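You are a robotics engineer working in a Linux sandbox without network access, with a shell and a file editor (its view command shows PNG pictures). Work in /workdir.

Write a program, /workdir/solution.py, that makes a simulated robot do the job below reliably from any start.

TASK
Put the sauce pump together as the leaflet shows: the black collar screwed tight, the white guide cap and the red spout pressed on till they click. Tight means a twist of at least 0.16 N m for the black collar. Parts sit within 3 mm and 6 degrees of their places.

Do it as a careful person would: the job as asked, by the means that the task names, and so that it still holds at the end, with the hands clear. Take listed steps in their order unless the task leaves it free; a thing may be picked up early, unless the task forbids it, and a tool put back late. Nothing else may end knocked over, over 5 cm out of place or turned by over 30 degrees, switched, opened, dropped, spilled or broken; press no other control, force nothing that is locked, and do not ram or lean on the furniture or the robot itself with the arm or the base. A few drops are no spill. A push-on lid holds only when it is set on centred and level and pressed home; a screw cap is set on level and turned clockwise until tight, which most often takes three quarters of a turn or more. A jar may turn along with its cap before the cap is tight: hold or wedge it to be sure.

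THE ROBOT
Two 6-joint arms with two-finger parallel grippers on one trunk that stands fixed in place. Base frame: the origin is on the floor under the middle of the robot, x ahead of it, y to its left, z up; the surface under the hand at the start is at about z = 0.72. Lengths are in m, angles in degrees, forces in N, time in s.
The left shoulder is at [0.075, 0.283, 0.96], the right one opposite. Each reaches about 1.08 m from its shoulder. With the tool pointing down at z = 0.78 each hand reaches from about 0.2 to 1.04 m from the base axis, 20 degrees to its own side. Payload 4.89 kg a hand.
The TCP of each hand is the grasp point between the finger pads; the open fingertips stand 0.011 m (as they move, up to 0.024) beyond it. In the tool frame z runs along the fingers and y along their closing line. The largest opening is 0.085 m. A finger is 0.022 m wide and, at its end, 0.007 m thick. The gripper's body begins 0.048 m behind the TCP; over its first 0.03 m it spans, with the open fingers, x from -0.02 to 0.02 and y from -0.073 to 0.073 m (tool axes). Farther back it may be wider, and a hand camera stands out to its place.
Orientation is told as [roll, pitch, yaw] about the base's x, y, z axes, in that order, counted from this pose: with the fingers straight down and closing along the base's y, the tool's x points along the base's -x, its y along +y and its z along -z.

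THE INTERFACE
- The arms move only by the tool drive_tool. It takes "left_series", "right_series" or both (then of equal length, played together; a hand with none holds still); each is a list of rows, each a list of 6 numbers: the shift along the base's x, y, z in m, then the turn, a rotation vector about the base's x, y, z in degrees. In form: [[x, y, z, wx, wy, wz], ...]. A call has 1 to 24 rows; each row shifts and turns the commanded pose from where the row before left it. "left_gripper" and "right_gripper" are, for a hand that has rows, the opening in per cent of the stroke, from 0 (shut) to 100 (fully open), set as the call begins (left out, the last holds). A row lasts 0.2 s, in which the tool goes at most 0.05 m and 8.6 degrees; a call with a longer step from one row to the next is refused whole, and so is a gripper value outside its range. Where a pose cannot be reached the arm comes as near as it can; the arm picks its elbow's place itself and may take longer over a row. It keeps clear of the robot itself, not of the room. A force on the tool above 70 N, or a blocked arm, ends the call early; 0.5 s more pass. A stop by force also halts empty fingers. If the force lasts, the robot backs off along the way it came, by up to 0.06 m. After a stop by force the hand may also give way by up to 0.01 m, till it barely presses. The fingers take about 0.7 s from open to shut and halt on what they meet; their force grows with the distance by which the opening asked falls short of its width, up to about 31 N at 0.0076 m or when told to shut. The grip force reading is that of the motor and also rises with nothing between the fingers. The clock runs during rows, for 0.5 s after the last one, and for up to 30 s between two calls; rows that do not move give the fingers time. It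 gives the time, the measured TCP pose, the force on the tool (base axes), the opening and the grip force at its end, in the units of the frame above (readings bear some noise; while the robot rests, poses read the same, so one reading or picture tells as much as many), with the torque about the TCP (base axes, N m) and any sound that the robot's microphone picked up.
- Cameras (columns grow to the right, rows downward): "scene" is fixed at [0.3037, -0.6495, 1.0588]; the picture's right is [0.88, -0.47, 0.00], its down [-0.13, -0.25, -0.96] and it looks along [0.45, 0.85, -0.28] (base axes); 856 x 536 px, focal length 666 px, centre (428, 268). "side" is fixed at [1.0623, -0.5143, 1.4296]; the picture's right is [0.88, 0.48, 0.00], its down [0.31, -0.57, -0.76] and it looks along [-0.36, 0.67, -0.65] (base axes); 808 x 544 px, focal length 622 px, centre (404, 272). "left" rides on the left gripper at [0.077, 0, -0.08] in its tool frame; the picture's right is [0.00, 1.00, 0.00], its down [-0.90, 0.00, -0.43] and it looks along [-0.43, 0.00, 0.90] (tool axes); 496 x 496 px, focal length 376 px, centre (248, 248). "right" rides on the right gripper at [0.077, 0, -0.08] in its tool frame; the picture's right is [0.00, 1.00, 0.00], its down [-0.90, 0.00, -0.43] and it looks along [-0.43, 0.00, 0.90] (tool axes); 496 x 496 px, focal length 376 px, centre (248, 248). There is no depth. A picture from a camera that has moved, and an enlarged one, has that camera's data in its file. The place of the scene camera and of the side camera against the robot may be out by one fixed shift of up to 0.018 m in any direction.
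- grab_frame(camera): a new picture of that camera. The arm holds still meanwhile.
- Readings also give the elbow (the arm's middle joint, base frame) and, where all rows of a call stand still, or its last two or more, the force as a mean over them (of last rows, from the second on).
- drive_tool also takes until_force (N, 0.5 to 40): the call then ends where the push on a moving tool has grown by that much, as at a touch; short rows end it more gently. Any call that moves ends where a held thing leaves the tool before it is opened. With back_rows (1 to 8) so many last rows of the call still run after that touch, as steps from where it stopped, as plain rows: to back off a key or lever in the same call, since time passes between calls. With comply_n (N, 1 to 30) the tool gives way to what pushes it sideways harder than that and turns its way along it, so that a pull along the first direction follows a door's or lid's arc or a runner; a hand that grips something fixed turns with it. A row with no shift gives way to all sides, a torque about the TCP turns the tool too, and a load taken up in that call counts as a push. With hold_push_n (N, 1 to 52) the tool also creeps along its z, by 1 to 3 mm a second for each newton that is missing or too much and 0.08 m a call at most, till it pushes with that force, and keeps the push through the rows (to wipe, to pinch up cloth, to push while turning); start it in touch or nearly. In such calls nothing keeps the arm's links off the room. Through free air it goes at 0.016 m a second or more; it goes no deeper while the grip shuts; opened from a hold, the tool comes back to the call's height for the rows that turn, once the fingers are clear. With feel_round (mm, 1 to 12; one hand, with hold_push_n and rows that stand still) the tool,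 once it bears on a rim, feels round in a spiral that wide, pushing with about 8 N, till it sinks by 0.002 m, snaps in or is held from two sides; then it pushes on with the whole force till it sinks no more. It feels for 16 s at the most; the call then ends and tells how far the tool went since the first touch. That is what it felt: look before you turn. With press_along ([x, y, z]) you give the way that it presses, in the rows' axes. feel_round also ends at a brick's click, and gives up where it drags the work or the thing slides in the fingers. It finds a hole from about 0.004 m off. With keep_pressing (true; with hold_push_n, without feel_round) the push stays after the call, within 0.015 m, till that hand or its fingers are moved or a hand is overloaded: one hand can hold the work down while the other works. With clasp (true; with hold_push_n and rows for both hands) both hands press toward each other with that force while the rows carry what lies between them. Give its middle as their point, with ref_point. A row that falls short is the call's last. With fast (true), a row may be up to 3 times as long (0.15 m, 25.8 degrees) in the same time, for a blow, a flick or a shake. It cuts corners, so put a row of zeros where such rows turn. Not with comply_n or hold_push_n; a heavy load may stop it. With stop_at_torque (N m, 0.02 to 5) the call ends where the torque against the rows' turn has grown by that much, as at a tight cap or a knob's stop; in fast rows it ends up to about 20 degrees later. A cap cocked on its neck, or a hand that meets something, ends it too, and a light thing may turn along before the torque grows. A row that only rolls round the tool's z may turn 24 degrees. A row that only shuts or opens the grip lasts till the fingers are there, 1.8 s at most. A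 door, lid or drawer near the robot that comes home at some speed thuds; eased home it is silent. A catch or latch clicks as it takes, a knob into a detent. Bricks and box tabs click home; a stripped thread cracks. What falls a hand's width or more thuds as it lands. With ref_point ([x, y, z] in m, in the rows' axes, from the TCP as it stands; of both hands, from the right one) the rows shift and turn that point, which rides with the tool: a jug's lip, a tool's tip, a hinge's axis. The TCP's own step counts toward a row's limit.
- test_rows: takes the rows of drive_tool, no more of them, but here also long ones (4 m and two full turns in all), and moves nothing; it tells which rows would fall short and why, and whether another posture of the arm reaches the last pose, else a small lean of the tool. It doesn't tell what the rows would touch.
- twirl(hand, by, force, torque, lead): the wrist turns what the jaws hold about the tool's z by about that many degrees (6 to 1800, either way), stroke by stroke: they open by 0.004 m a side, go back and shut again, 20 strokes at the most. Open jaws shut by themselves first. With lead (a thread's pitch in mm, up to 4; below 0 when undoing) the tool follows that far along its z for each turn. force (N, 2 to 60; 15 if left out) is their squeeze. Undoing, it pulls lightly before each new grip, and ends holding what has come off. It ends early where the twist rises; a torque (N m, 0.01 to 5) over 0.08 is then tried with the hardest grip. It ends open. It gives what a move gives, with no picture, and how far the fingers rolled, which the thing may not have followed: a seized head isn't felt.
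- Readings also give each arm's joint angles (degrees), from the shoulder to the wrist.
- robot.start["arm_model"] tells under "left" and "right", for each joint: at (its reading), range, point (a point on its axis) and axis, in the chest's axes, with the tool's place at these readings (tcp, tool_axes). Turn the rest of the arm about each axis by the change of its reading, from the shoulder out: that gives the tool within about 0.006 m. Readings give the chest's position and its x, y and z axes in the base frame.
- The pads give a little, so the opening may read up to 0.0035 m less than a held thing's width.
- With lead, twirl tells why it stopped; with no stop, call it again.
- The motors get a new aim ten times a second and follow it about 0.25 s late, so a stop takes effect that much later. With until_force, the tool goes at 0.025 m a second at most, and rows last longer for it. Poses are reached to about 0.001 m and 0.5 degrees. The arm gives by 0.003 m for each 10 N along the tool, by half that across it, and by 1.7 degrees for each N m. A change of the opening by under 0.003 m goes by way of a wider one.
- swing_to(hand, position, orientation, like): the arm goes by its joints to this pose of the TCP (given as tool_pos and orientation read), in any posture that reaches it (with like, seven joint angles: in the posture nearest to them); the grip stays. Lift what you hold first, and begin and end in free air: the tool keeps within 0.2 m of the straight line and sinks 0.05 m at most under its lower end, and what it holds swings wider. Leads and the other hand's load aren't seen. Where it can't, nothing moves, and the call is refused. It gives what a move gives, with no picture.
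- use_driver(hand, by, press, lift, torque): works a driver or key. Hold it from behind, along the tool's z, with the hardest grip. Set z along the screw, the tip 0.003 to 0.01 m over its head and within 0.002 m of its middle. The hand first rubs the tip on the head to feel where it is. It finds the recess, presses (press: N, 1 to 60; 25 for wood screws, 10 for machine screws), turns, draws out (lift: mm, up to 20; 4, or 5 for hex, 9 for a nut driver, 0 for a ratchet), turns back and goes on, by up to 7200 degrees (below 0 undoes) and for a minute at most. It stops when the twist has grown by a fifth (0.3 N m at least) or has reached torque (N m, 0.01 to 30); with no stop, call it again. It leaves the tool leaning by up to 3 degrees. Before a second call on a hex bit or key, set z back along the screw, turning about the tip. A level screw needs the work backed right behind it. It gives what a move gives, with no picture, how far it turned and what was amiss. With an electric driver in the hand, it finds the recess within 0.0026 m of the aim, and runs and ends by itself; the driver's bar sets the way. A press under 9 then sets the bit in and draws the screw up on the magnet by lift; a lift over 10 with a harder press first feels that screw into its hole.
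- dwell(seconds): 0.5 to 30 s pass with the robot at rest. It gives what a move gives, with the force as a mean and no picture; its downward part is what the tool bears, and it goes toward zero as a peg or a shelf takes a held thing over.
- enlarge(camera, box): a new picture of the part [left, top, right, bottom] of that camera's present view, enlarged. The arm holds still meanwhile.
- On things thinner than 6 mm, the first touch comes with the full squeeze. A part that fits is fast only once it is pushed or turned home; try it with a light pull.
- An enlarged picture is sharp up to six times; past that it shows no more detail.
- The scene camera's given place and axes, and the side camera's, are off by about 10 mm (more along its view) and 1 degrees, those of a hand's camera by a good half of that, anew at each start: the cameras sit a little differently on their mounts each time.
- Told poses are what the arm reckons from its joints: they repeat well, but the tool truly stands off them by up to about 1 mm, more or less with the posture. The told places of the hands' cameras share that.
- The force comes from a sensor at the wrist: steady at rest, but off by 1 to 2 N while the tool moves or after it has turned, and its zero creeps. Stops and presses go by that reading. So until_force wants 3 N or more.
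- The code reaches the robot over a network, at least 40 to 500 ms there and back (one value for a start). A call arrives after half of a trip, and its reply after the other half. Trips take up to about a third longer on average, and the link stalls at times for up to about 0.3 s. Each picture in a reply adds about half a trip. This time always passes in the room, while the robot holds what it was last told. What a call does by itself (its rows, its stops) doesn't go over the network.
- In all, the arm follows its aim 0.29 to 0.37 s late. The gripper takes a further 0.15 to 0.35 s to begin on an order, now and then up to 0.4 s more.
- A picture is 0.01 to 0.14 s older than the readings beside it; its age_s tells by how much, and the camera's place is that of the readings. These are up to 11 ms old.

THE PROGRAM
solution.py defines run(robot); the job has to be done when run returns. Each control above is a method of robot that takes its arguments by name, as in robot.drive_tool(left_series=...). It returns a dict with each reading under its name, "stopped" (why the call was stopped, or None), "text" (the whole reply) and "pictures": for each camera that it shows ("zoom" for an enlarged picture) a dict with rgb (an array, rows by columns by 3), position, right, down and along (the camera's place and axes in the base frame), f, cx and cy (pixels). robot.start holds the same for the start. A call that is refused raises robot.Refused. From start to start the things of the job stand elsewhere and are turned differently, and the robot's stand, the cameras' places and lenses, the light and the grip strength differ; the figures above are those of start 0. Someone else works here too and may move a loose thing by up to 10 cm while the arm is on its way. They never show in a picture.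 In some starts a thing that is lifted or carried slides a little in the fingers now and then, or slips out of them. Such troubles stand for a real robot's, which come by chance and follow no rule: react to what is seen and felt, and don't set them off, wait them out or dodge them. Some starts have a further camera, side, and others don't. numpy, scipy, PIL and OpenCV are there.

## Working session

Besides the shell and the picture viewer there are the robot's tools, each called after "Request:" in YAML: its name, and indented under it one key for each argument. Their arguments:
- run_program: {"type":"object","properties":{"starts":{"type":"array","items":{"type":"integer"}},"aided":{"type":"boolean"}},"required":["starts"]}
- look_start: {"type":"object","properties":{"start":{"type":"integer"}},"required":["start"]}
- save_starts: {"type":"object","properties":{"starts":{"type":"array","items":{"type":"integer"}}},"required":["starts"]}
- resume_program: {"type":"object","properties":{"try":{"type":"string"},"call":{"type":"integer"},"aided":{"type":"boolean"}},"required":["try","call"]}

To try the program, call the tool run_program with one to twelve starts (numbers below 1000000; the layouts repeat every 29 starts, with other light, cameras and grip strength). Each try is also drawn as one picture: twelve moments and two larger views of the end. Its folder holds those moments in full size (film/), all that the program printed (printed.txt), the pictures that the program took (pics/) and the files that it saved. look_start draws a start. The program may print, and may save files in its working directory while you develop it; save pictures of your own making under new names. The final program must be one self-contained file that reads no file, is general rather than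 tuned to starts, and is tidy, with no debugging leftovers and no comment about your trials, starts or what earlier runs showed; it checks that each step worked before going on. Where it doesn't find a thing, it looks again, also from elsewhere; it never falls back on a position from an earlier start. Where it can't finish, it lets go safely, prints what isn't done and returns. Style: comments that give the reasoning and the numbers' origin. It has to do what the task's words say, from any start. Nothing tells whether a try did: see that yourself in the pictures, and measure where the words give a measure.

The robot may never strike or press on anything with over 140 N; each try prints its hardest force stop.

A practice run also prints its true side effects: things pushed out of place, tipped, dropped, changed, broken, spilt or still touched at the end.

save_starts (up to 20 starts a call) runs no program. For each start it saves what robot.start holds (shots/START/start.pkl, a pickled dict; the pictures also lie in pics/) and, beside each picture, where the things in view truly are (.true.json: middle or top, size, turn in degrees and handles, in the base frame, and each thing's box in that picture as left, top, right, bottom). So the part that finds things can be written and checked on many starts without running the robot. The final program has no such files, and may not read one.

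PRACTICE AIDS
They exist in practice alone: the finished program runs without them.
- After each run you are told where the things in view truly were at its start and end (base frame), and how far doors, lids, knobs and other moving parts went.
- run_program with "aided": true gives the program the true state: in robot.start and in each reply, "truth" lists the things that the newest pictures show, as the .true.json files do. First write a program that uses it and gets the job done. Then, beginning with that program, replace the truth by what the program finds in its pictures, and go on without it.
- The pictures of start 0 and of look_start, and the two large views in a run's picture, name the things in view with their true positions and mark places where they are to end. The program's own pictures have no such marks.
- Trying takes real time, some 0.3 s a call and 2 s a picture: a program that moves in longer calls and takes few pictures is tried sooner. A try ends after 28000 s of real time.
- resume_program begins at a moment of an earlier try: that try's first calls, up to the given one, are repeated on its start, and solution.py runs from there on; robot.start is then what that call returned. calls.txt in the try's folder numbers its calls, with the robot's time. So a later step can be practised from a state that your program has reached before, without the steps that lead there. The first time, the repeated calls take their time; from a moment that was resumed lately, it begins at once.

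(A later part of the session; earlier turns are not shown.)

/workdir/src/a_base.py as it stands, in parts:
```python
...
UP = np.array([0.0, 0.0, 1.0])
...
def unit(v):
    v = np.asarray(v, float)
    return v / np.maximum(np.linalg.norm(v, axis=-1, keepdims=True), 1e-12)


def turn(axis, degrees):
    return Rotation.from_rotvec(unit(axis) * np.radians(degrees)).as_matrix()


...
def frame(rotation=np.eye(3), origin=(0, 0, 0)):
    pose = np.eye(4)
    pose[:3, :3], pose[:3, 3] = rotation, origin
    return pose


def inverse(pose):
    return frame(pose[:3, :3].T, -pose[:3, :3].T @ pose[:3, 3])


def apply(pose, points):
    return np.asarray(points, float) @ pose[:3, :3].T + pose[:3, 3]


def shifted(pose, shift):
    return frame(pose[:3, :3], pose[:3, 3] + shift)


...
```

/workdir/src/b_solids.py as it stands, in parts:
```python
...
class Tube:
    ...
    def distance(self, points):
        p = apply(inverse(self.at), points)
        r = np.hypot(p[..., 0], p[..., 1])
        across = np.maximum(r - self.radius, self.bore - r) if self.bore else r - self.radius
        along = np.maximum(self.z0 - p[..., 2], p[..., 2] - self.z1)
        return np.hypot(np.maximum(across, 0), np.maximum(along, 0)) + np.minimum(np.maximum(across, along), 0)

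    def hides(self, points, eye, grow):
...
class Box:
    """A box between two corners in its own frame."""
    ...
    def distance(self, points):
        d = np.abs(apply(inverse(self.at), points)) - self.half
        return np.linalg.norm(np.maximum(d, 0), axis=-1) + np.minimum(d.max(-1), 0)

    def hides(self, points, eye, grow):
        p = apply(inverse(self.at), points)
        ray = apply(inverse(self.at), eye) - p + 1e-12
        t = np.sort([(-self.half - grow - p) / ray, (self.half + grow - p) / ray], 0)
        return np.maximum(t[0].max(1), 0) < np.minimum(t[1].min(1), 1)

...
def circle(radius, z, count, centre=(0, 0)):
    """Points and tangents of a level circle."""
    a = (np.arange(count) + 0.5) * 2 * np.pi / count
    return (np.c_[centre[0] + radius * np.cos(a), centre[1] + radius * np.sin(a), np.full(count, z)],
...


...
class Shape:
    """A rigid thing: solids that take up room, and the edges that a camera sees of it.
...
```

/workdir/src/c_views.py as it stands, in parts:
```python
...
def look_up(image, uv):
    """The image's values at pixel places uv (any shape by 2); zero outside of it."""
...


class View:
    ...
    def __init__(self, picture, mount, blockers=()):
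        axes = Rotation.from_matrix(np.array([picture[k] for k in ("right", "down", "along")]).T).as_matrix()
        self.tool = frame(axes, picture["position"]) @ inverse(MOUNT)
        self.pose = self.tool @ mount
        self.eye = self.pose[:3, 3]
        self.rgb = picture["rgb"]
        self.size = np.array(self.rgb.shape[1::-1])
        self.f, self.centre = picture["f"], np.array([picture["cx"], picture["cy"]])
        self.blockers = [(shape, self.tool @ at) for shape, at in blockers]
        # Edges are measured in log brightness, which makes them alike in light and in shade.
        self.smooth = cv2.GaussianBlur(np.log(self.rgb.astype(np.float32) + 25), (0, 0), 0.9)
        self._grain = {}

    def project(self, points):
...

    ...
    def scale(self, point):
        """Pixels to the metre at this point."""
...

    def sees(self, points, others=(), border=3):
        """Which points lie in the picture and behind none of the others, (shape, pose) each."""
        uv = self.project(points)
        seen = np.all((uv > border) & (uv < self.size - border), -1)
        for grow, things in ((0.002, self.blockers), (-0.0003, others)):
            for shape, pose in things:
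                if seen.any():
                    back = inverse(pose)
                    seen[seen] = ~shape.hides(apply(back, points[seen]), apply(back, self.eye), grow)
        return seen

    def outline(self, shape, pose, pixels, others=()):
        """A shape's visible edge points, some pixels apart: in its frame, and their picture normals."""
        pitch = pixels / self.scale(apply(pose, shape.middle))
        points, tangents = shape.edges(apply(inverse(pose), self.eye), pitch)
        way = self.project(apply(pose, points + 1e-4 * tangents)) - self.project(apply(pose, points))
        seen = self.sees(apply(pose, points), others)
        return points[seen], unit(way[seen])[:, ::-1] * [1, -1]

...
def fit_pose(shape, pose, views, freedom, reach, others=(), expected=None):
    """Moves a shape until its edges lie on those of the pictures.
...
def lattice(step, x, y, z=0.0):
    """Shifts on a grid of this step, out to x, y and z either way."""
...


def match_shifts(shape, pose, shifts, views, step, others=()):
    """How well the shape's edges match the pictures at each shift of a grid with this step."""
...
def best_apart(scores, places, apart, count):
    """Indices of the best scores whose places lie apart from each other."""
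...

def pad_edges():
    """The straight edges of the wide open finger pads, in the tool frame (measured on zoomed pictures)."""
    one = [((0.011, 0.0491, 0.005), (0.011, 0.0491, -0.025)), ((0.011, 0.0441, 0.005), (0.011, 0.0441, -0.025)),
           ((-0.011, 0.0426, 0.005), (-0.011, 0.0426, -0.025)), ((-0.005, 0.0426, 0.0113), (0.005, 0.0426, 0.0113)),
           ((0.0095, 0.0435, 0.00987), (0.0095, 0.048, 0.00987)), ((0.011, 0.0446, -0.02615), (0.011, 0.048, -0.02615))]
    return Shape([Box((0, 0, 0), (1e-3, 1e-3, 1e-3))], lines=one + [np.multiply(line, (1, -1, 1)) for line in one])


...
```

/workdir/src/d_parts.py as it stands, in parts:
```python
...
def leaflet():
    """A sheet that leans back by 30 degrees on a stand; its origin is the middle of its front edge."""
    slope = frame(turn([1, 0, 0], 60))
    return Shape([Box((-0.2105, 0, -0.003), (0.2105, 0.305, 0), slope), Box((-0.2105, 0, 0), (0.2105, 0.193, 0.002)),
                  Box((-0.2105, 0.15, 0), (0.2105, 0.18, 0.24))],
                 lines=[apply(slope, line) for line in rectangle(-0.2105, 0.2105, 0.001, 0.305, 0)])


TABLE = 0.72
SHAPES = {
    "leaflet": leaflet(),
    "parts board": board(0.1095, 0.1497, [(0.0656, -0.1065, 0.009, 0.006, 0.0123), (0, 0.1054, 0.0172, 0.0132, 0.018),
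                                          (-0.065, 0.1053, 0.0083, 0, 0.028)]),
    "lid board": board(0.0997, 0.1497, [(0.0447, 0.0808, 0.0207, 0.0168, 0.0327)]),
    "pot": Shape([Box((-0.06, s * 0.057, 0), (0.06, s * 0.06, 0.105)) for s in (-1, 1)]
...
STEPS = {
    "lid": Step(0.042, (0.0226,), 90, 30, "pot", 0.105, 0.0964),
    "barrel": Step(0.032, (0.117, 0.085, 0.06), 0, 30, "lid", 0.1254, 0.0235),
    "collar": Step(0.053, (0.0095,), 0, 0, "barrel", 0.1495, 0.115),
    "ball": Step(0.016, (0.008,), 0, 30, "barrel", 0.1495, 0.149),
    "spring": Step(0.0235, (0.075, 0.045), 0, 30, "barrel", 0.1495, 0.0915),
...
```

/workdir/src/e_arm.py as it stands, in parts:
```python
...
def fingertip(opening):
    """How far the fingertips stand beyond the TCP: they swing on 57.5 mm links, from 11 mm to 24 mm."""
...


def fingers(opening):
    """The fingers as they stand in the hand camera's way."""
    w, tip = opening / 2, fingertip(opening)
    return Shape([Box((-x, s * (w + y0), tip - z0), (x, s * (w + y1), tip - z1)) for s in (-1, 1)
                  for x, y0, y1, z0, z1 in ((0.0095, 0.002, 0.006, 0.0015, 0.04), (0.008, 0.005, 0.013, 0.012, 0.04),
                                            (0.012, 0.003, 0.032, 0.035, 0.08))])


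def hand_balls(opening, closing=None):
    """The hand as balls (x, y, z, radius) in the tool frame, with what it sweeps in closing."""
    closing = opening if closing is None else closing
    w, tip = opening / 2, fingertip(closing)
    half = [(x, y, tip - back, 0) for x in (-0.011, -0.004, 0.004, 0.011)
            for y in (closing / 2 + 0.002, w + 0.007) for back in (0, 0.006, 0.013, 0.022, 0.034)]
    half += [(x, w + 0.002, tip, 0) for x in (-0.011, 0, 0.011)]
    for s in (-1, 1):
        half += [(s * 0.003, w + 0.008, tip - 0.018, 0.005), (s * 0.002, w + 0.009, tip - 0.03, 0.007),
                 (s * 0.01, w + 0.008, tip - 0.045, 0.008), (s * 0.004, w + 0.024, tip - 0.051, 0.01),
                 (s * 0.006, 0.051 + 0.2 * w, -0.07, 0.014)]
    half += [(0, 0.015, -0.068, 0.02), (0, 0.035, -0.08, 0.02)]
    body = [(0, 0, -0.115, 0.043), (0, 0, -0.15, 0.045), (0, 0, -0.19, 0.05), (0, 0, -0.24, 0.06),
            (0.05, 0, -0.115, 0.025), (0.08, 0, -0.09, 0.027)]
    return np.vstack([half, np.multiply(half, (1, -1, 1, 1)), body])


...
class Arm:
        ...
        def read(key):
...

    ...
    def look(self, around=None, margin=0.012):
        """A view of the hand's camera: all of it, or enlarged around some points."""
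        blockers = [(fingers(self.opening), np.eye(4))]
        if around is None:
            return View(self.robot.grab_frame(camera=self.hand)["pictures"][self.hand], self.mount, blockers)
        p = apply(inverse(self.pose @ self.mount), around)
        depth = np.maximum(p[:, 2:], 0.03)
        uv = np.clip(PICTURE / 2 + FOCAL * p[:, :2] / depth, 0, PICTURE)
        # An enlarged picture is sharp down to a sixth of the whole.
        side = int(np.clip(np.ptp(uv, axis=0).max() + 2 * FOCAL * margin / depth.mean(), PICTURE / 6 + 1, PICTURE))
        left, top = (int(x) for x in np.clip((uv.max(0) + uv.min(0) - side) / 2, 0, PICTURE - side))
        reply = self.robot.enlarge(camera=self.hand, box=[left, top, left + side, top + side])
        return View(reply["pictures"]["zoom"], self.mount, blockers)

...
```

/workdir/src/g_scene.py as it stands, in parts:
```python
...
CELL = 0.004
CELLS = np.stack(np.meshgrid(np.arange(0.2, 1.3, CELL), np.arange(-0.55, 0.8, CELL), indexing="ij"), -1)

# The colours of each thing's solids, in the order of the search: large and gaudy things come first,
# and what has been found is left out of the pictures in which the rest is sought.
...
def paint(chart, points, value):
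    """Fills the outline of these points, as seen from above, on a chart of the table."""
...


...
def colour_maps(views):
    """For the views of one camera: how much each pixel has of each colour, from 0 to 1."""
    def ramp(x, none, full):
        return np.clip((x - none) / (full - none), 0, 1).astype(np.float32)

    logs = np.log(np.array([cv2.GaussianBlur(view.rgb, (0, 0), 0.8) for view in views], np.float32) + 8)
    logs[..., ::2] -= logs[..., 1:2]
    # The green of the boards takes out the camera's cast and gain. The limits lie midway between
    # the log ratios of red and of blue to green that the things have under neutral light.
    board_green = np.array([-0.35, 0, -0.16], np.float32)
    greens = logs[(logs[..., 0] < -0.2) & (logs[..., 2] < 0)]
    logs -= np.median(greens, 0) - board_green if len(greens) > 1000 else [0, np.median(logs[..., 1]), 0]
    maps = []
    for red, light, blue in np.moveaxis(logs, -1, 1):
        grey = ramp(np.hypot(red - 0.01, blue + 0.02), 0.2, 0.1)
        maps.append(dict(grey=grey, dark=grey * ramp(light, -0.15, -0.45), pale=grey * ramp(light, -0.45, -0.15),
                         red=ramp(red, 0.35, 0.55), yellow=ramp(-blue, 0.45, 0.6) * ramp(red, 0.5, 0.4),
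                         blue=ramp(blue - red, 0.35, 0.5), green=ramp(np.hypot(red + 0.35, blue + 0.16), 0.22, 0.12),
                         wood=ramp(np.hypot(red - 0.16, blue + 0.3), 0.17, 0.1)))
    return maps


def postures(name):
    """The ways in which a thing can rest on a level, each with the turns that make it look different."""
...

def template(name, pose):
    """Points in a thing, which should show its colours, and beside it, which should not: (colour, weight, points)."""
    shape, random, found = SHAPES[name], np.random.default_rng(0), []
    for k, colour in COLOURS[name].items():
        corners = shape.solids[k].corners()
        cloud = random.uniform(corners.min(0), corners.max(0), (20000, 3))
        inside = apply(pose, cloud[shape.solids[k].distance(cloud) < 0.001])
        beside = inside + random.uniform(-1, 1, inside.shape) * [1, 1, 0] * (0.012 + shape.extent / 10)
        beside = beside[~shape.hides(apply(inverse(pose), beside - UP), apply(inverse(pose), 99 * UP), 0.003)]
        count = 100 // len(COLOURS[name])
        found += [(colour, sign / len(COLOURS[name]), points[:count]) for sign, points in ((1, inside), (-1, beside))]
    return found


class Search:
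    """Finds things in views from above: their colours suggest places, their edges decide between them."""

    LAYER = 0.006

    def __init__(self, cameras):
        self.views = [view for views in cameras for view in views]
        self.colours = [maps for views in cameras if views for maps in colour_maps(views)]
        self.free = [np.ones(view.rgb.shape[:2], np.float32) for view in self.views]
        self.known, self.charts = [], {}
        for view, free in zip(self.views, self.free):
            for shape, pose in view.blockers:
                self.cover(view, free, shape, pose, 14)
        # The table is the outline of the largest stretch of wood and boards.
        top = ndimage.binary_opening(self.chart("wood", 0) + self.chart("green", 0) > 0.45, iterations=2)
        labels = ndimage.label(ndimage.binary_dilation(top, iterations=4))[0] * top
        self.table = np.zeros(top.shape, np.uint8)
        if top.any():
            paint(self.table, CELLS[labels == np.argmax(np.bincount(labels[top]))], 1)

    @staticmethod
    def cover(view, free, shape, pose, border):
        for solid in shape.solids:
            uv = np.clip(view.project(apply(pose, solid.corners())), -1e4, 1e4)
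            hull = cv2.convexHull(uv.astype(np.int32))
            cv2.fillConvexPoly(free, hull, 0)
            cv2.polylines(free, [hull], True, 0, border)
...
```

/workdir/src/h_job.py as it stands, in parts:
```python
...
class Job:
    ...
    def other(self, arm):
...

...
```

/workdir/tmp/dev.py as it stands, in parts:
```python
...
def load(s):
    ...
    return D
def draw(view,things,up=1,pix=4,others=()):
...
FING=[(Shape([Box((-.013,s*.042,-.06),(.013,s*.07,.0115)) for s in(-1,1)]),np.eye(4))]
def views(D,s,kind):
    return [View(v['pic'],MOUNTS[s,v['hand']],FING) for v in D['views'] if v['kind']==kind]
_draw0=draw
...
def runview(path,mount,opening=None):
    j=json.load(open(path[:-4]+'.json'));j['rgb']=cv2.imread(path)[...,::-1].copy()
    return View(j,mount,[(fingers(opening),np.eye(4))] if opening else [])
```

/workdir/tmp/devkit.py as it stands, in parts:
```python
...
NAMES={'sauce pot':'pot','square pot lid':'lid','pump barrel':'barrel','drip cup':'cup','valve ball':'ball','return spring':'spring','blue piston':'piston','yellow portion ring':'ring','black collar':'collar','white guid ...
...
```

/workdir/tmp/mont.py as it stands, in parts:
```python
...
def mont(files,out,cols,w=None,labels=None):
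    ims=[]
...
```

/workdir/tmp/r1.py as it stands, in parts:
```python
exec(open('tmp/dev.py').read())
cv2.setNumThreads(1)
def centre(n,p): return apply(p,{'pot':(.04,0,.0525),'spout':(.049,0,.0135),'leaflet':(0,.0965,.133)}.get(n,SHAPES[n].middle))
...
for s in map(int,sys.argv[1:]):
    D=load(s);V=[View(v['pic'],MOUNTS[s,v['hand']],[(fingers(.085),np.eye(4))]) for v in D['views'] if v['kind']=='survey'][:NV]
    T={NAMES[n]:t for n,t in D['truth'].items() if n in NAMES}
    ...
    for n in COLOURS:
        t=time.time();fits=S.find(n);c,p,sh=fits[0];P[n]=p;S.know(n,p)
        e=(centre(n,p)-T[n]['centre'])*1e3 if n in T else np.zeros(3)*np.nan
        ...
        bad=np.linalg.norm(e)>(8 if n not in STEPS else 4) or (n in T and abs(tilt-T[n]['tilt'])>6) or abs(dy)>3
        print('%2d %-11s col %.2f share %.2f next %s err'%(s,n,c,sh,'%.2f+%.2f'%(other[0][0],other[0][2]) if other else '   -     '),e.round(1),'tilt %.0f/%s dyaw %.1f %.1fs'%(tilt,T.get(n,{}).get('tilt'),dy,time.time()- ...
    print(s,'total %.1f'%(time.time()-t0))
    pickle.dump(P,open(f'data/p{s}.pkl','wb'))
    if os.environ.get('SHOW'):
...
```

View /workdir/tmp/m1.png

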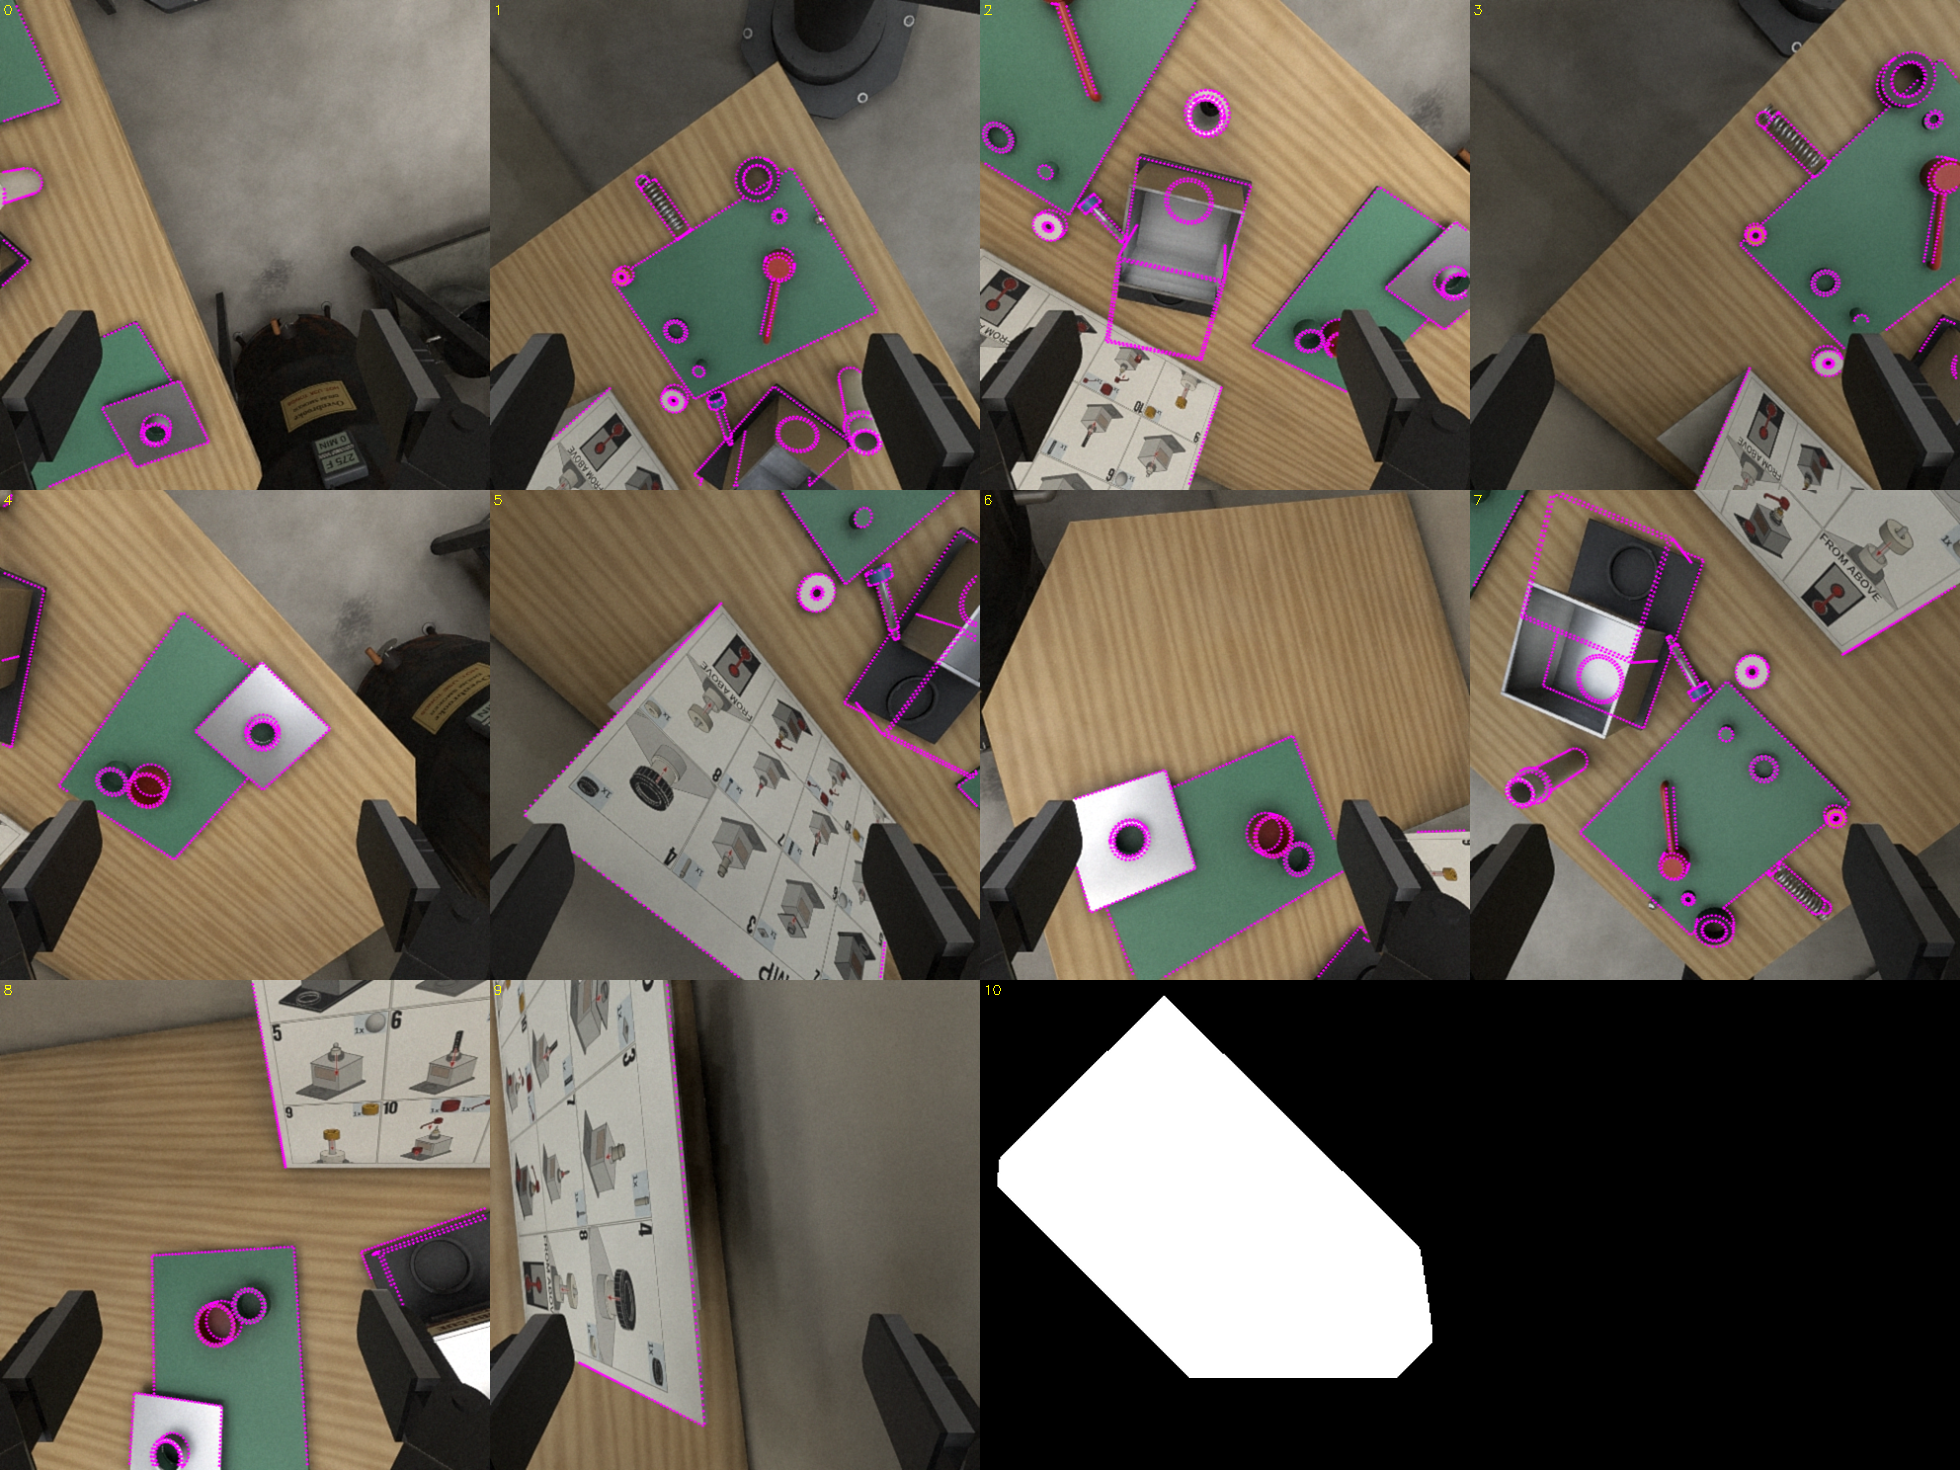

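```bash
cd /workdir && python3 - <<'E'
import re
p='src/c_views.py';s=open(p).read()
old=s[s.index("    def sees("):s.index("    def outline(")]
new='''    def sees(self, points, others=(), border=3):
        """Which points lie in the picture and behind none of the others, (shape, pose) each."""
        uv = self.project(points)
        seen = np.all((uv > border) & (uv < self.size - border), -1)
        ways = unit(points - self.eye)
        for grow, things in ((0.002, self.blockers), (-0.0003, others)):
            for shape, pose in things:
                middle = apply(pose, shape.middle) - self.eye
                near = seen & (middle @ middle - (ways @ middle) ** 2 < (shape.extent + 0.002) ** 2)
                if near.any():
                    back = inverse(pose)
                    seen[near] = ~shape.hides(apply(back, points[near]), apply(back, self.eye), grow)
        return seen

'''
s=s.replace(old,new)
s=s.replace('''        self.blockers = [(shape, self.tool @ at) for shape, at in blockers]
''','''        self.blockers = [(shape, self.tool @ at) for shape, at in blockers]
''')
s=s.replace('''def pad_edges():''','''def fit_widely(shape, pose, views, freedom, span, others, count=3):
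    """fit_pose from the likeliest few of many starts, out to this span (m) and as far as the turns are free."""
    step = span / 5
    shifts = lattice(step, span, span, min(freedom[2], span) * 2 / 3)
    angle = min(np.degrees(2.5 * step / shape.extent), 12)
    turns = [np.eye(3)] + [turn(axis, sign * angle) for axis, free in zip(np.eye(3), freedom[3:]) if free > angle / 3
                           for sign in (-1, 1)]
    starts = np.array([pose @ frame(rotation, shape.middle - rotation @ shape.middle) for rotation in turns])
    scores = np.concatenate([match_shifts(shape, start, shifts, views, step, others) for start in starts])
    starts = np.repeat(starts, len(shifts), 0)
    starts[:, :3, 3] += np.tile(shifts, (len(turns), 1))
    places = (starts[:, :3, :] @ np.c_[shape.middle + np.eye(3) * shape.extent, np.ones(3)].T).reshape(-1, 9)
    return [fit_pose(shape, starts[k], views, freedom, max(1.3 * step, 0.0012), others, pose)
            for k in best_apart(scores, places, 4 * step, count)]


def pad_edges():''')
open(p,'w').write(s)

p='src/d_parts.py';s=open(p).read()
s=s.replace("Box((-0.2105, 0, 0), (0.2105, 0.193, 0.002))","Box((-0.2105, 0.01, 0), (0.2105, 0.193, 0.002))")
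open(p,'w').write(s)

p='src/e_arm.py';s=open(p).read()
old=s[s.index("def fingers(opening)"):s.index("def hand_balls")]
new='''def fingers(opening):
    """The fingers as they stand in the hand camera's way: (shape, pose in the tool frame) each."""
    w, tip = opening / 2, fingertip(opening)
    finger = Shape([Box((-x, w + y0, tip - z0), (x, w + y1, tip - z1))
                    for x, y0, y1, z0, z1 in ((0.0095, 0.002, 0.006, 0.0015, 0.04), (0.008, 0.005, 0.013, 0.012, 0.04),
                                              (0.012, 0.003, 0.032, 0.035, 0.08))])
    return [(finger, frame(turn(UP, angle))) for angle in (0, 180)]


'''
s=s.replace(old,new).replace("blockers = [(fingers(self.opening), np.eye(4))]","blockers = fingers(self.opening)")
open(p,'w').write(s)

p='src/g_scene.py';s=open(p).read()
old=s[s.index("# The colours of each"):s.index("LYING =")]
new='''
def coloured(name, *colours):
    return [(colour, solid) for colour, solid in zip(colours, SHAPES[name].solids) if colour]


# Which colour shows where on each thing, in the order of the search: large and gaudy things come
# first, and what has been found is left out of the pictures in which the rest is sought.
COLOURS = {
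    "leaflet": coloured("leaflet", "grey"),
    "parts board": coloured("parts board", "green"),
    "lid board": coloured("lid board", "green"),
    "pot": [("grey", Box((-0.058, -0.058, 0.1), (0.058, 0.058, 0.105))),
            ("dark", Box((0.07, -0.07, 0.004), (0.146, 0.07, 0.008)))],
    "lid": coloured("lid", "grey"),
    "spout": coloured("spout", "red", None, "red"),
    "cup": coloured("cup", "red"),
    "ring": coloured("ring", "yellow"),
    "piston": coloured("piston", "blue", "grey"),
    "barrel": coloured("barrel", "pale"),
    "collar": coloured("collar", "dark"),
    "cap": coloured("cap", "pale"),
    "spring": coloured("spring", "grey"),
    "ball": coloured("ball", "grey"),
}
'''
s=s.replace("\n"+old,new)
s=s[:s.index("def template(")]+'''def template(name, pose):
    """Points in a thing, which should show its colours, and beside it, which should not: (colour, weight, points)."""
    shape, random, found = SHAPES[name], np.random.default_rng(0), []
    for colour, solid in COLOURS[name]:
        corners = solid.corners()
        cloud = random.uniform(corners.min(0), corners.max(0), (20000, 3))
        inside = apply(pose, cloud[solid.distance(cloud) < 0.001][:3000])
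        beside = inside + random.uniform(-1, 1, inside.shape) * [1, 1, 0] * (0.012 + shape.extent / 10)
        beside = beside[~shape.hides(apply(inverse(pose), beside - UP), apply(inverse(pose), pose[:3, 3] + 99 * UP), 0.003)]
        found += [(colour, sign / len(COLOURS[name]), points) for sign, points in ((1, inside), (-1, beside))]
    return found


class Search:
    """Finds things in views from above: their colours suggest places, their edges decide between them."""

    LAYER = 0.006

    def __init__(self, cameras):
        self.views = [view for views in cameras for view in views]
        self.colours = [maps for views in cameras if views for maps in colour_maps(views)]
        self.free = [np.full(view.rgb.shape[:2], 255, np.uint8) for view in self.views]
        self.known, self.charts = [], {}
        for view, free in zip(self.views, self.free):
            for shape, pose in view.blockers:
                self.cover(view, free, shape, pose, 14)
        # The table is the outline of the largest stretch of wood and boards.
        top = ndimage.binary_opening(self.chart("wood", 0) + self.chart("green", 0) > 45, iterations=2)
        labels = ndimage.label(ndimage.binary_dilation(top, iterations=4))[0] * top
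        self.table = np.zeros(top.shape, np.uint8)
        if top.any():
            paint(self.table, CELLS[labels == np.argmax(np.bincount(labels[top]))], 1)

    @staticmethod
    def cover(view, free, shape, pose, border):
        for solid in shape.solids:
            hull = cv2.convexHull(np.clip(view.project(apply(pose, solid.corners())), -1e4, 1e4).astype(np.int32))
            cv2.fillConvexPoly(free, hull, 0)
            cv2.polylines(free, [hull], True, 0, border)

    def know(self, name, pose):
        self.known.append((SHAPES[name], pose))
        if "board" not in name:
            self.charts = {}
            for view, free in zip(self.views, self.free):
                self.cover(view, free, SHAPES[name], pose, 4)

    def share(self, colour, sample):
        """The share of the views that see a colour at some places; sample(view, image) looks those up."""
        seen, free = (sum(sample(view, image).astype(np.float32) for view, image in zip(self.views, images))
                      for images in ([maps[colour] & free for maps, free in zip(self.colours, self.free)], self.free))
        return seen / (free + 80)       # a place that hardly any view sees counts for little

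    def chart(self, colour, layer):
        """That share in per cent, for each cell at this height over the table."""
        def from_above(view, image):
            lens = np.array([[view.f, 0, view.centre[0] - 0.5], [0, view.f, view.centre[1] - 0.5], [0, 0, 1]])
            return cv2.warpPerspective(image, lens @ inverse(view.pose)[:3] @ plane, CELLS.shape[1::-1],
                                       flags=cv2.INTER_NEAREST | cv2.WARP_INVERSE_MAP)

        if (colour, layer) not in self.charts:
            plane = np.array([[0, CELL, CELLS[0, 0, 0]], [CELL, 0, CELLS[0, 0, 1]],
                              [0, 0, TABLE + layer * self.LAYER], [0, 0, 1]])
            self.charts[colour, layer] = (100 * self.share(colour, from_above)).astype(np.int16)
        return self.charts[colour, layer]

    def votes(self, patches, pose):
        """For each cell, how well the colours suit a template that is shifted there from this pose."""
        score = np.zeros(CELLS.shape[:2], np.float32)
        for colour, weight, points in patches:
            total, points = np.zeros(score.shape, np.int16), points[:int(70 * abs(weight))]
            for i, j, layer in np.round(apply(pose, points) / [CELL, CELL, self.LAYER]).astype(int):
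                chart = self.chart(colour, layer)[max(i, 0):i if i < 0 else None, max(j, 0):j if j < 0 else None]
                total[max(-i, 0):max(-i, 0) + chart.shape[0], max(-j, 0):max(-j, 0) + chart.shape[1]] += chart
            score += total * np.float32(weight / len(points) / 100)
        return score

    def suggest(self, name, count):
        """The poses that the colours speak for most."""
        shape, scores, poses = SHAPES[name], [], []
        for posture, turns in postures(name):
            patches = template(name, posture)
            for angle in turns:
                turned = frame(turn(UP, angle), UP * 0.004 * (name in STEPS))      # on the table or on a board
                score = self.votes(patches, turned) * self.table
                for _ in range(count if len(turns) == 1 else 2):
                    i, j = np.unravel_index(np.argmax(score), score.shape)
                    scores.append(float(score[i, j]))
                    poses.append(shifted(turned @ posture, np.r_[CELLS[i, j], TABLE]))
                    cv2.circle(score, (int(j), int(i)), int(shape.extent / CELL), 0, -1)
        marks = shape.middle + np.array([UP, [name not in STEPS or STEPS[name].period == 360, 0, 0]]) * shape.extent / 2
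        places = np.array([apply(pose, marks).ravel() for pose in poses])
        return [poses[k] for k in best_apart(scores, places, shape.extent / 2, count) if scores[k] > max(scores) - 0.25]

    def suits(self, name, pose):
        """From 0 to 1: how well the colours suit a thing at this pose."""
        return sum(weight * self.share(colour, lambda view, image: look_up(image, view.project(points))).mean()
                   for colour, weight, points in template(name, pose))

    def find(self, name):
        """Fits of a thing, the best first: its pose, and how well the edges and the colours bear it out."""
        shape, fits = SHAPES[name], []
        freedom = [0.01, 0.01, 0.006, 9, 9, 5 * bool(STEPS[name].period)] if name in STEPS else [0.02, 0.02, 0.0005, 0.1, 0.1, 5]
        for pose in self.suggest(name, 4):
            worth = [view.sees(apply(pose, shape.corners), self.known).mean() * view.scale(pose[:3, 3]) for view in self.views]
            views = [self.views[k] for k in np.argsort(worth)[-4:]]
            fits += fit_widely(shape, pose, views, freedom, 0.006 + shape.extent / 10, self.known, 2)
        fits = [(pose, share, self.suits(name, pose)) for pose, share in fits]
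        return sorted(fits, key=lambda fit: -fit[1] - fit[2])
'''
s=s.replace('''        return np.clip((x - none) / (full - none), 0, 1).astype(np.float32)
''','''        return np.clip((x - none) / (full - none), 0, 1)
''')
old=s[s.index("        maps.append(dict("):s.index("    return maps")]
new='''        shares = dict(grey=grey, dark=grey * ramp(light, -0.15, -0.45), pale=grey * ramp(light, -0.45, -0.15),
                      red=ramp(red, 0.35, 0.55), yellow=ramp(-blue, 0.45, 0.6) * ramp(red, 0.5, 0.4),
                      blue=ramp(blue - red, 0.35, 0.5), green=ramp(np.hypot(red + 0.35, blue + 0.16), 0.22, 0.12),
                      wood=ramp(np.hypot(red - 0.16, blue + 0.3), 0.17, 0.1))
        maps.append({colour: (255 * share).astype(np.uint8) for colour, share in shares.items()})
'''
s=s.replace(old,new).replace("of each colour, from 0 to 1","of each colour, from 0 to 255")
open(p,'w').write(s)
p='tmp/r1.py';s=open(p).read()
s=s.replace("[(fingers(.085),np.eye(4))]","fingers(.085)").replace("fits=S.find(n);","fits=[(c,p,sh) for p,sh,c in S.find(n)];")
s=s.replace("        print('%2d","        if bad or sh<.55 or (other and other[0][0]+other[0][2]>c+sh-.2) or os.environ.get('ALL'): print('%2d")
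open(p,'w').write(s)
p='tmp/dev.py';s=open(p).read()
s=s.replace("[(fingers(opening),np.eye(4))]","fingers(opening)").replace("MOUNTS[s,v['hand']],FING)","MOUNTS[s,v['hand']],fingers(.085))")
open(p,'w').write(s)
E
export OMP_NUM_THREADS=1 OPENBLAS_NUM_THREADS=1; ALL=1 python3 tmp/r1.py 0 > tmp/o0.txt & ALL=1 python3 tmp/r1.py 14; wait; cat tmp/o0.txt
```

```text
14 leaflet     col 0.65 share 0.72 next 0.52+0.53 err [ 0.9 -1.3  0.2] tilt 0/0 dyaw 0.1 3.1s 
14 parts board col 0.85 share 0.80 next 0.64+0.42 err [ 0.3 -0.4 -0.2] tilt 0/0 dyaw -0.1 3.1s 
14 lid board   col 0.70 share 0.74 next 0.69+0.54 err [ 0.1 -0.9  0.2] tilt 0/0 dyaw -0.3 2.1s 
14 pot         col 0.79 share 0.81 next    -      err [ 0.7 -1.5  0.4] tilt 0/0 dyaw -0.0 1.2s 
14 lid         col 0.88 share 0.79 next    -      err [ 0.8 -1.2  0.6] tilt 1/0 dyaw 0.2 0.8s 
14 spout       col 0.84 share 0.90 next 0.37+0.64 err [ 0.7 -0.8  0.6] tilt 2/0 dyaw -0.5 2.9s 
14 cup         col 0.59 share 0.82 next    -      err [ 1.7 -2.6 -0.4] tilt 1/0 dyaw 0.0 0.9s 
14 ring        col 0.77 share 0.86 next    -      err [ 0.5 -0.9 -1. ] tilt 0/0 dyaw 0.0 0.6s 
14 piston      col 0.67 share 0.70 next    -      err [ 0.  -1.9  0. ] tilt 89/89 dyaw 0.0 1.7s 
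14 barrel      col 0.40 share 0.72 next 0.33+0.28 err [ 0.2 -1.   0.7] tilt 1/0 dyaw 0.0 3.3s 
14 collar      col 0.51 share 0.87 next    -      err [ 0.9 -1.6 -1.3] tilt 12/14 dyaw 0.0 0.4s 
14 cap         col 0.81 share 0.79 next    -      err [ 1.2 -0.9  0.7] tilt 2/0 dyaw 0.0 0.7s 
14 spring      col 0.41 share 0.51 next 0.05+0.15 err [ 0.3 -2.7  3. ] tilt 92/90 dyaw 0.0 1.5s BAD
14 ball        col 0.35 share 0.68 next 0.32+0.33 err [ 1.2 -1.6 -3.7] tilt 0/0 dyaw 0.0 1.0s BAD
14 total 24.1
 0 leaflet     col 0.53 share 0.89 next 0.53+0.56 err [ 0.5 -0.6  0.3] tilt 0/0 dyaw 0.4 3.7s 
 0 parts board col 0.85 share 0.86 next 0.70+0.46 err [-0.1 -0.  -0.1] tilt 0/0 dyaw -0.0 1.7s 
 0 lid board   col 0.64 share 0.88 next 0.63+0.50 err [-0.9 -0.2  0.2] tilt 0/0 dyaw -0.1 2.6s 
 0 pot         col 0.77 share 0.83 next    -      err [-0.3 -0.4  0.3] tilt 0/0 dyaw 0.1 1.7s 
 0 lid         col 0.81 share 0.88 next    -      err [-0.1 -0.1 -0.3] tilt 0/0 dyaw 0.2 0.9s 
 0 spout       col 0.83 share 0.90 next    -      err [ 0.5 -0.5  1.5] tilt 0/0 dyaw 0.0 1.3s 
 0 cup         col 0.69 share 0.67 next    -      err [-0.1 -0.4 -0.2] tilt 0/0 dyaw 0.0 0.9s 
 0 ring        col 0.74 share 0.90 next    -      err [-0.4 -0.3  0.5] tilt 1/0 dyaw 0.0 0.7s 
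 0 piston      col 0.48 share 0.79 next 0.40+0.38 err [ 0.4  0.  -0.5] tilt 1/0 dyaw 0.0 2.6s 
 0 barrel      col 0.52 share 0.85 next 0.35+0.27 err [-0.  -0.1 -0.3] tilt 0/0 dyaw 0.0 3.7s 
 0 collar      col 0.59 share 0.88 next    -      err [-0.6 -0.1  0.8] tilt 2/0 dyaw 0.0 0.5s 
 0 cap         col 0.80 share 0.80 next    -      err [ 0.3 -0.   0.2] tilt 0/0 dyaw 0.0 0.4s 
 0 spring      col 0.42 share 0.73 next 0.25+0.35 err [-0.5 -0.5 -2.9] tilt 0/0 dyaw 0.0 2.1s 
 0 ball        col 0.32 share 0.49 next 0.18+0.49 err [-0.1  1.4 -4.2] tilt 0/0 dyaw 0.0 0.6s BAD
0 total 24.2
```

```bash
cd /workdir && export OMP_NUM_THREADS=1 OPENBLAS_NUM_THREADS=1 NV=9; python3 tmp/r1.py 1 2 3 4 5 6 7 8 9 > tmp/o0.txt 2>&1 & python3 tmp/r1.py 10 11 12 13 15 16 17 18 19 > tmp/o1.txt 2>&1; wait; cat tmp/o0.txt tmp/o1.txt | grep -v total
```

```text
 1 lid board   col 0.68 share 0.60 next 0.67+0.49 err [1.  0.2 0.2] tilt 0/0 dyaw -0.1 2.2s 
 1 ball        col 0.41 share 0.61 next 0.33+0.30 err [ 2.7 -1.  -4. ] tilt 1/0 dyaw 0.0 0.7s BAD
 2 leaflet     col 0.51 share 0.47 next 0.51+0.47 err [-507.9  412.8   -0.2] tilt 0/0 dyaw -179.9 2.3s BAD
 2 ball        col 0.33 share 0.52 next 0.35+0.40 err [4.  1.6 4.1] tilt 1/144 dyaw 0.0 0.7s BAD
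 3 lid board   col 0.61 share 0.72 next 0.68+0.45 err [ 0.  -1.1  0.1] tilt 0/0 dyaw -179.6 2.2s BAD
 3 piston      col 0.33 share 0.48 next 0.15+0.28 err [ 237.3 -131.3    3. ] tilt 7/0 dyaw 0.0 2.0s BAD
 3 spring      col 0.23 share 0.31 next 0.07+0.19 err [424.2 701.1 -31.1] tilt 87/0 dyaw 0.0 1.8s BAD
 3 ball        col 0.50 share 0.49 next 0.31+0.32 err [ 138.  -209.7    2.8] tilt 0/0 dyaw 0.0 1.0s BAD
 4 cap         col 0.82 share 0.63 next    -      err [-0.4  0.2 -2.4] tilt 1/16 dyaw 0.0 0.4s BAD
 5 lid board   col 0.68 share 0.71 next 0.68+0.51 err [0.1 0.2 0.1] tilt 0/0 dyaw 0.1 1.9s 
 5 ball        col 0.39 share 0.47 next 0.24+0.44 err [-0.5  0.2 -4.6] tilt 0/0 dyaw 0.0 0.6s BAD
 6 ball        col 0.37 share 0.52 next 0.31+0.40 err [0.9 0.  2.4] tilt 0/0 dyaw 0.0 0.9s 
 7 leaflet     col 0.42 share 0.83 next 0.53+0.55 err [1.4 0.6 0.1] tilt 0/0 dyaw -0.2 3.2s 
 7 collar      col 0.58 share 0.76 next    -      err [ 1.2  0.9 -4.9] tilt 5/10 dyaw 0.0 0.4s BAD
 7 ball        col 0.47 share 0.45 next 0.35+0.31 err [0.6 2.7 2.4] tilt 1/0 dyaw 0.0 0.6s 
 8 lid board   col 0.61 share 0.61 next 0.66+0.45 err [-0.9  0.6  0.3] tilt 0/0 dyaw -179.8 2.4s BAD
 8 piston      col 0.36 share 0.48 next 0.33+0.36 err [ 29.8  12.9 -33.9] tilt 91/0 dyaw 0.0 3.1s BAD
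 8 cap         col 0.76 share 0.54 next    -      err [ 0.9  1.7 -2.5] tilt 1/22 dyaw 0.0 0.4s BAD
 8 ball        col 0.41 share 0.48 next 0.28+0.28 err [-0.2 -1.1 -4.6] tilt 0/0 dyaw 0.0 0.9s BAD
 9 leaflet     col 0.54 share 0.55 next 0.50+0.56 err [-460.7  486.3   -0.1] tilt 0/0 dyaw 178.0 3.3s BAD
 9 lid board   col 0.64 share 0.74 next 0.74+0.48 err [0.7 0.1 0.1] tilt 0/0 dyaw -0.5 2.1s 
 9 ball        col 0.40 share 0.49 next 0.33+0.48 err [ 1.5 -0.2 -3.3] tilt 0/0 dyaw 0.0 0.6s 
10 ball        col 0.31 share 0.62 next 0.24+0.39 err [-1.4 -0.1 -4.1] tilt 0/0 dyaw 0.0 0.6s BAD
11 leaflet     col 0.55 share 0.44 next 0.52+0.45 err [-646.8 -186.1    0. ] tilt 0/0 dyaw -179.3 3.0s BAD
11 ring        col 0.64 share 0.82 next    -      err [ 2.3 -2.9  3. ] tilt 0/0 dyaw 0.0 0.5s BAD
11 cap         col 0.78 share 0.59 next    -      err [ 1.2 -2.   5.1] tilt 0/0 dyaw 0.0 0.4s BAD
11 spring      col 0.34 share 0.69 next 0.43+0.53 err [ 6.2 -3.3 -4.8] tilt 1/0 dyaw 0.0 1.5s BAD
11 ball        col 0.38 share 0.48 next 0.42+0.43 err [ 2.1 -2.9  4.3] tilt 0/0 dyaw 0.0 0.6s BAD
12 collar      col 0.29 share 0.71 next -0.01+0.23 err [-0.9  1.4 -1.3] tilt 2/11 dyaw 0.0 1.3s BAD
12 ball        col 0.44 share 0.36 next 0.28+0.37 err [-0.7  1.8  2.6] tilt 0/0 dyaw 0.0 0.7s 
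13 leaflet     col 0.56 share 0.50 next 0.55+0.46 err [ 0.2 -0.8 -0.1] tilt 0/0 dyaw -0.1 2.8s 
13 cup         col 0.69 share 0.46 next    -      err [ 2.6 -2.4 -2.4] tilt 7/18 dyaw 0.0 0.6s BAD
13 cap         col 0.62 share 0.77 next    -      err [-2.9  0.5  3.9] tilt 0/0 dyaw 0.0 0.3s BAD
13 ball        col 0.39 share 0.58 next 0.34+0.31 err [-0.8  0.7 -4.4] tilt 0/0 dyaw 0.0 0.6s BAD
15 piston      col 0.37 share 0.32 next 0.33+0.27 err [-29.1  -9.4 -33.5] tilt 91/0 dyaw 0.0 2.5s BAD
15 ball        col 0.24 share 0.27 next 0.15+0.23 err [ 351.3 -426.4   -4.7] tilt 0/0 dyaw 0.0 0.7s BAD
16 leaflet     col 0.51 share 0.51 next 0.36+0.61 err [-410.7  500.5   -0.1] tilt 0/0 dyaw -176.9 3.0s BAD
16 cup         col 0.64 share 0.53 next    -      err [ 1.3 -1.7 -2. ] tilt 11/17 dyaw 0.0 0.5s 
16 ball        col 0.42 share 0.56 next 0.36+0.44 err [-1.7 -0.7  2.7] tilt 0/0 dyaw 0.0 0.9s 
17 piston      col 0.44 share 0.70 next 0.36+0.29 err [ 0.6  1.2 -3.9] tilt 0/0 dyaw 0.0 2.5s BAD
17 cap         col 0.79 share 0.55 next    -      err [-0.7 -1.4 -1. ] tilt 2/16 dyaw 0.0 0.4s BAD
17 ball        col 0.47 share 0.34 next 0.25+0.46 err [-2.6  0.6  5. ] tilt 0/0 dyaw 0.0 0.5s BAD
18 cup         col 0.70 share 0.51 next    -      err [ 1.  -0.2 -1.6] tilt 9/16 dyaw 0.0 0.8s BAD
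18 ball        col 0.40 share 0.28 next 0.25+0.36 err [0.3 1.  4.1] tilt 0/0 dyaw 0.0 1.0s BAD
19 leaflet     col 0.56 share 0.67 next 0.30+0.75 err [0.5 0.6 0.1] tilt 0/0 dyaw 0.3 2.7s 
19 lid board   col 0.67 share 0.62 next 0.67+0.49 err [-0.8  2.2  0.5] tilt 0/0 dyaw -0.1 2.0s 
19 piston      col 0.31 share 0.66 next 0.29+0.52 err [-0.8 -1.2  2.2] tilt 1/0 dyaw 0.0 2.3s 
19 ball        col 0.45 share 0.50 next 0.22+0.33 err [ 0.3 -0.8 -4.9] tilt 0/0 dyaw 0.0 0.7s BAD
```

```bash
cd /workdir && cat > tmp/v3.py <<'E'
exec(open('tmp/dev.py').read())
ims=[];lab=[]
for a in sys.argv[1:]:
    s,n=a.split(':');s=int(s);n=n.replace('_',' ');D=load(s);V=views(D,s,'survey');P=pickle.load(open(f'data/p{s}.pkl','rb'))
    t=[t for k,t in D['truth'].items() if NAMES.get(k)==n][0];c=np.array(t['centre']);print(s,n,t)
    th=[(SHAPES[k],p) for k,p in P.items()];row=[]
    for k,v in enumerate(V):
        if v.sees(c[None])[0]:
            u=v.project(c);w=int(max(40,v.scale(c)*max(t['size'])*.7));im=cv2.copyMakeBorder(draw(v,th,3,3,th),w*3,w*3,w*3,w*3,0)
            x,y=(u*3).astype(int);row.append((cv2.resize(im[y:y+6*w,x:x+6*w],(300,300)),f'{s} {n} v{k}'))
    row=(row+[(np.zeros((300,300,3),np.uint8),'')]*6)[:6]
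    ims+=[r[0] for r in row];lab+=[r[1] for r in row]
mont(ims,'tmp/m1.png',6,300,lab)
E
python3 tmp/v3.py 3:piston 3:spring 8:piston 15:piston 15:ball 11:spring
```

```text
3 piston {'name': 'blue piston', 'centre': [0.619, 0.023, 0.761], 'size': [0.025, 0.025, 0.083], 'yaw': 0.0, 'tilt': 0, 'foot_top_z': [0.72, 0.803]}
3 spring {'name': 'return spring', 'centre': [0.868, -0.107, 0.77], 'size': [0.024, 0.023, 0.085], 'yaw': -75.0, 'tilt': 0, 'foot_top_z': [0.728, 0.813]}
8 piston {'name': 'blue piston', 'centre': [0.895, -0.03, 0.769], 'size': [0.025, 0.025, 0.083], 'yaw': 113.0, 'tilt': 0, 'foot_top_z': [0.728, 0.811]}
15 piston {'name': 'blue piston', 'centre': [0.558, -0.041, 0.769], 'size': [0.025, 0.025, 0.083], 'yaw': -174.0, 'tilt': 0, 'foot_top_z': [0.728, 0.811]}
15 ball {'name': 'valve ball', 'centre': [0.503, -0.055, 0.736], 'size': [0.016, 0.016, 0.016], 'yaw': -169.0, 'tilt': 0, 'foot_top_z': [0.728, 0.744]}
11 spring {'name': 'return spring', 'centre': [0.889, -0.186, 0.77], 'size': [0.024, 0.023, 0.085], 'yaw': -114.0, 'tilt': 0, 'foot_top_z': [0.728, 0.813]}
```

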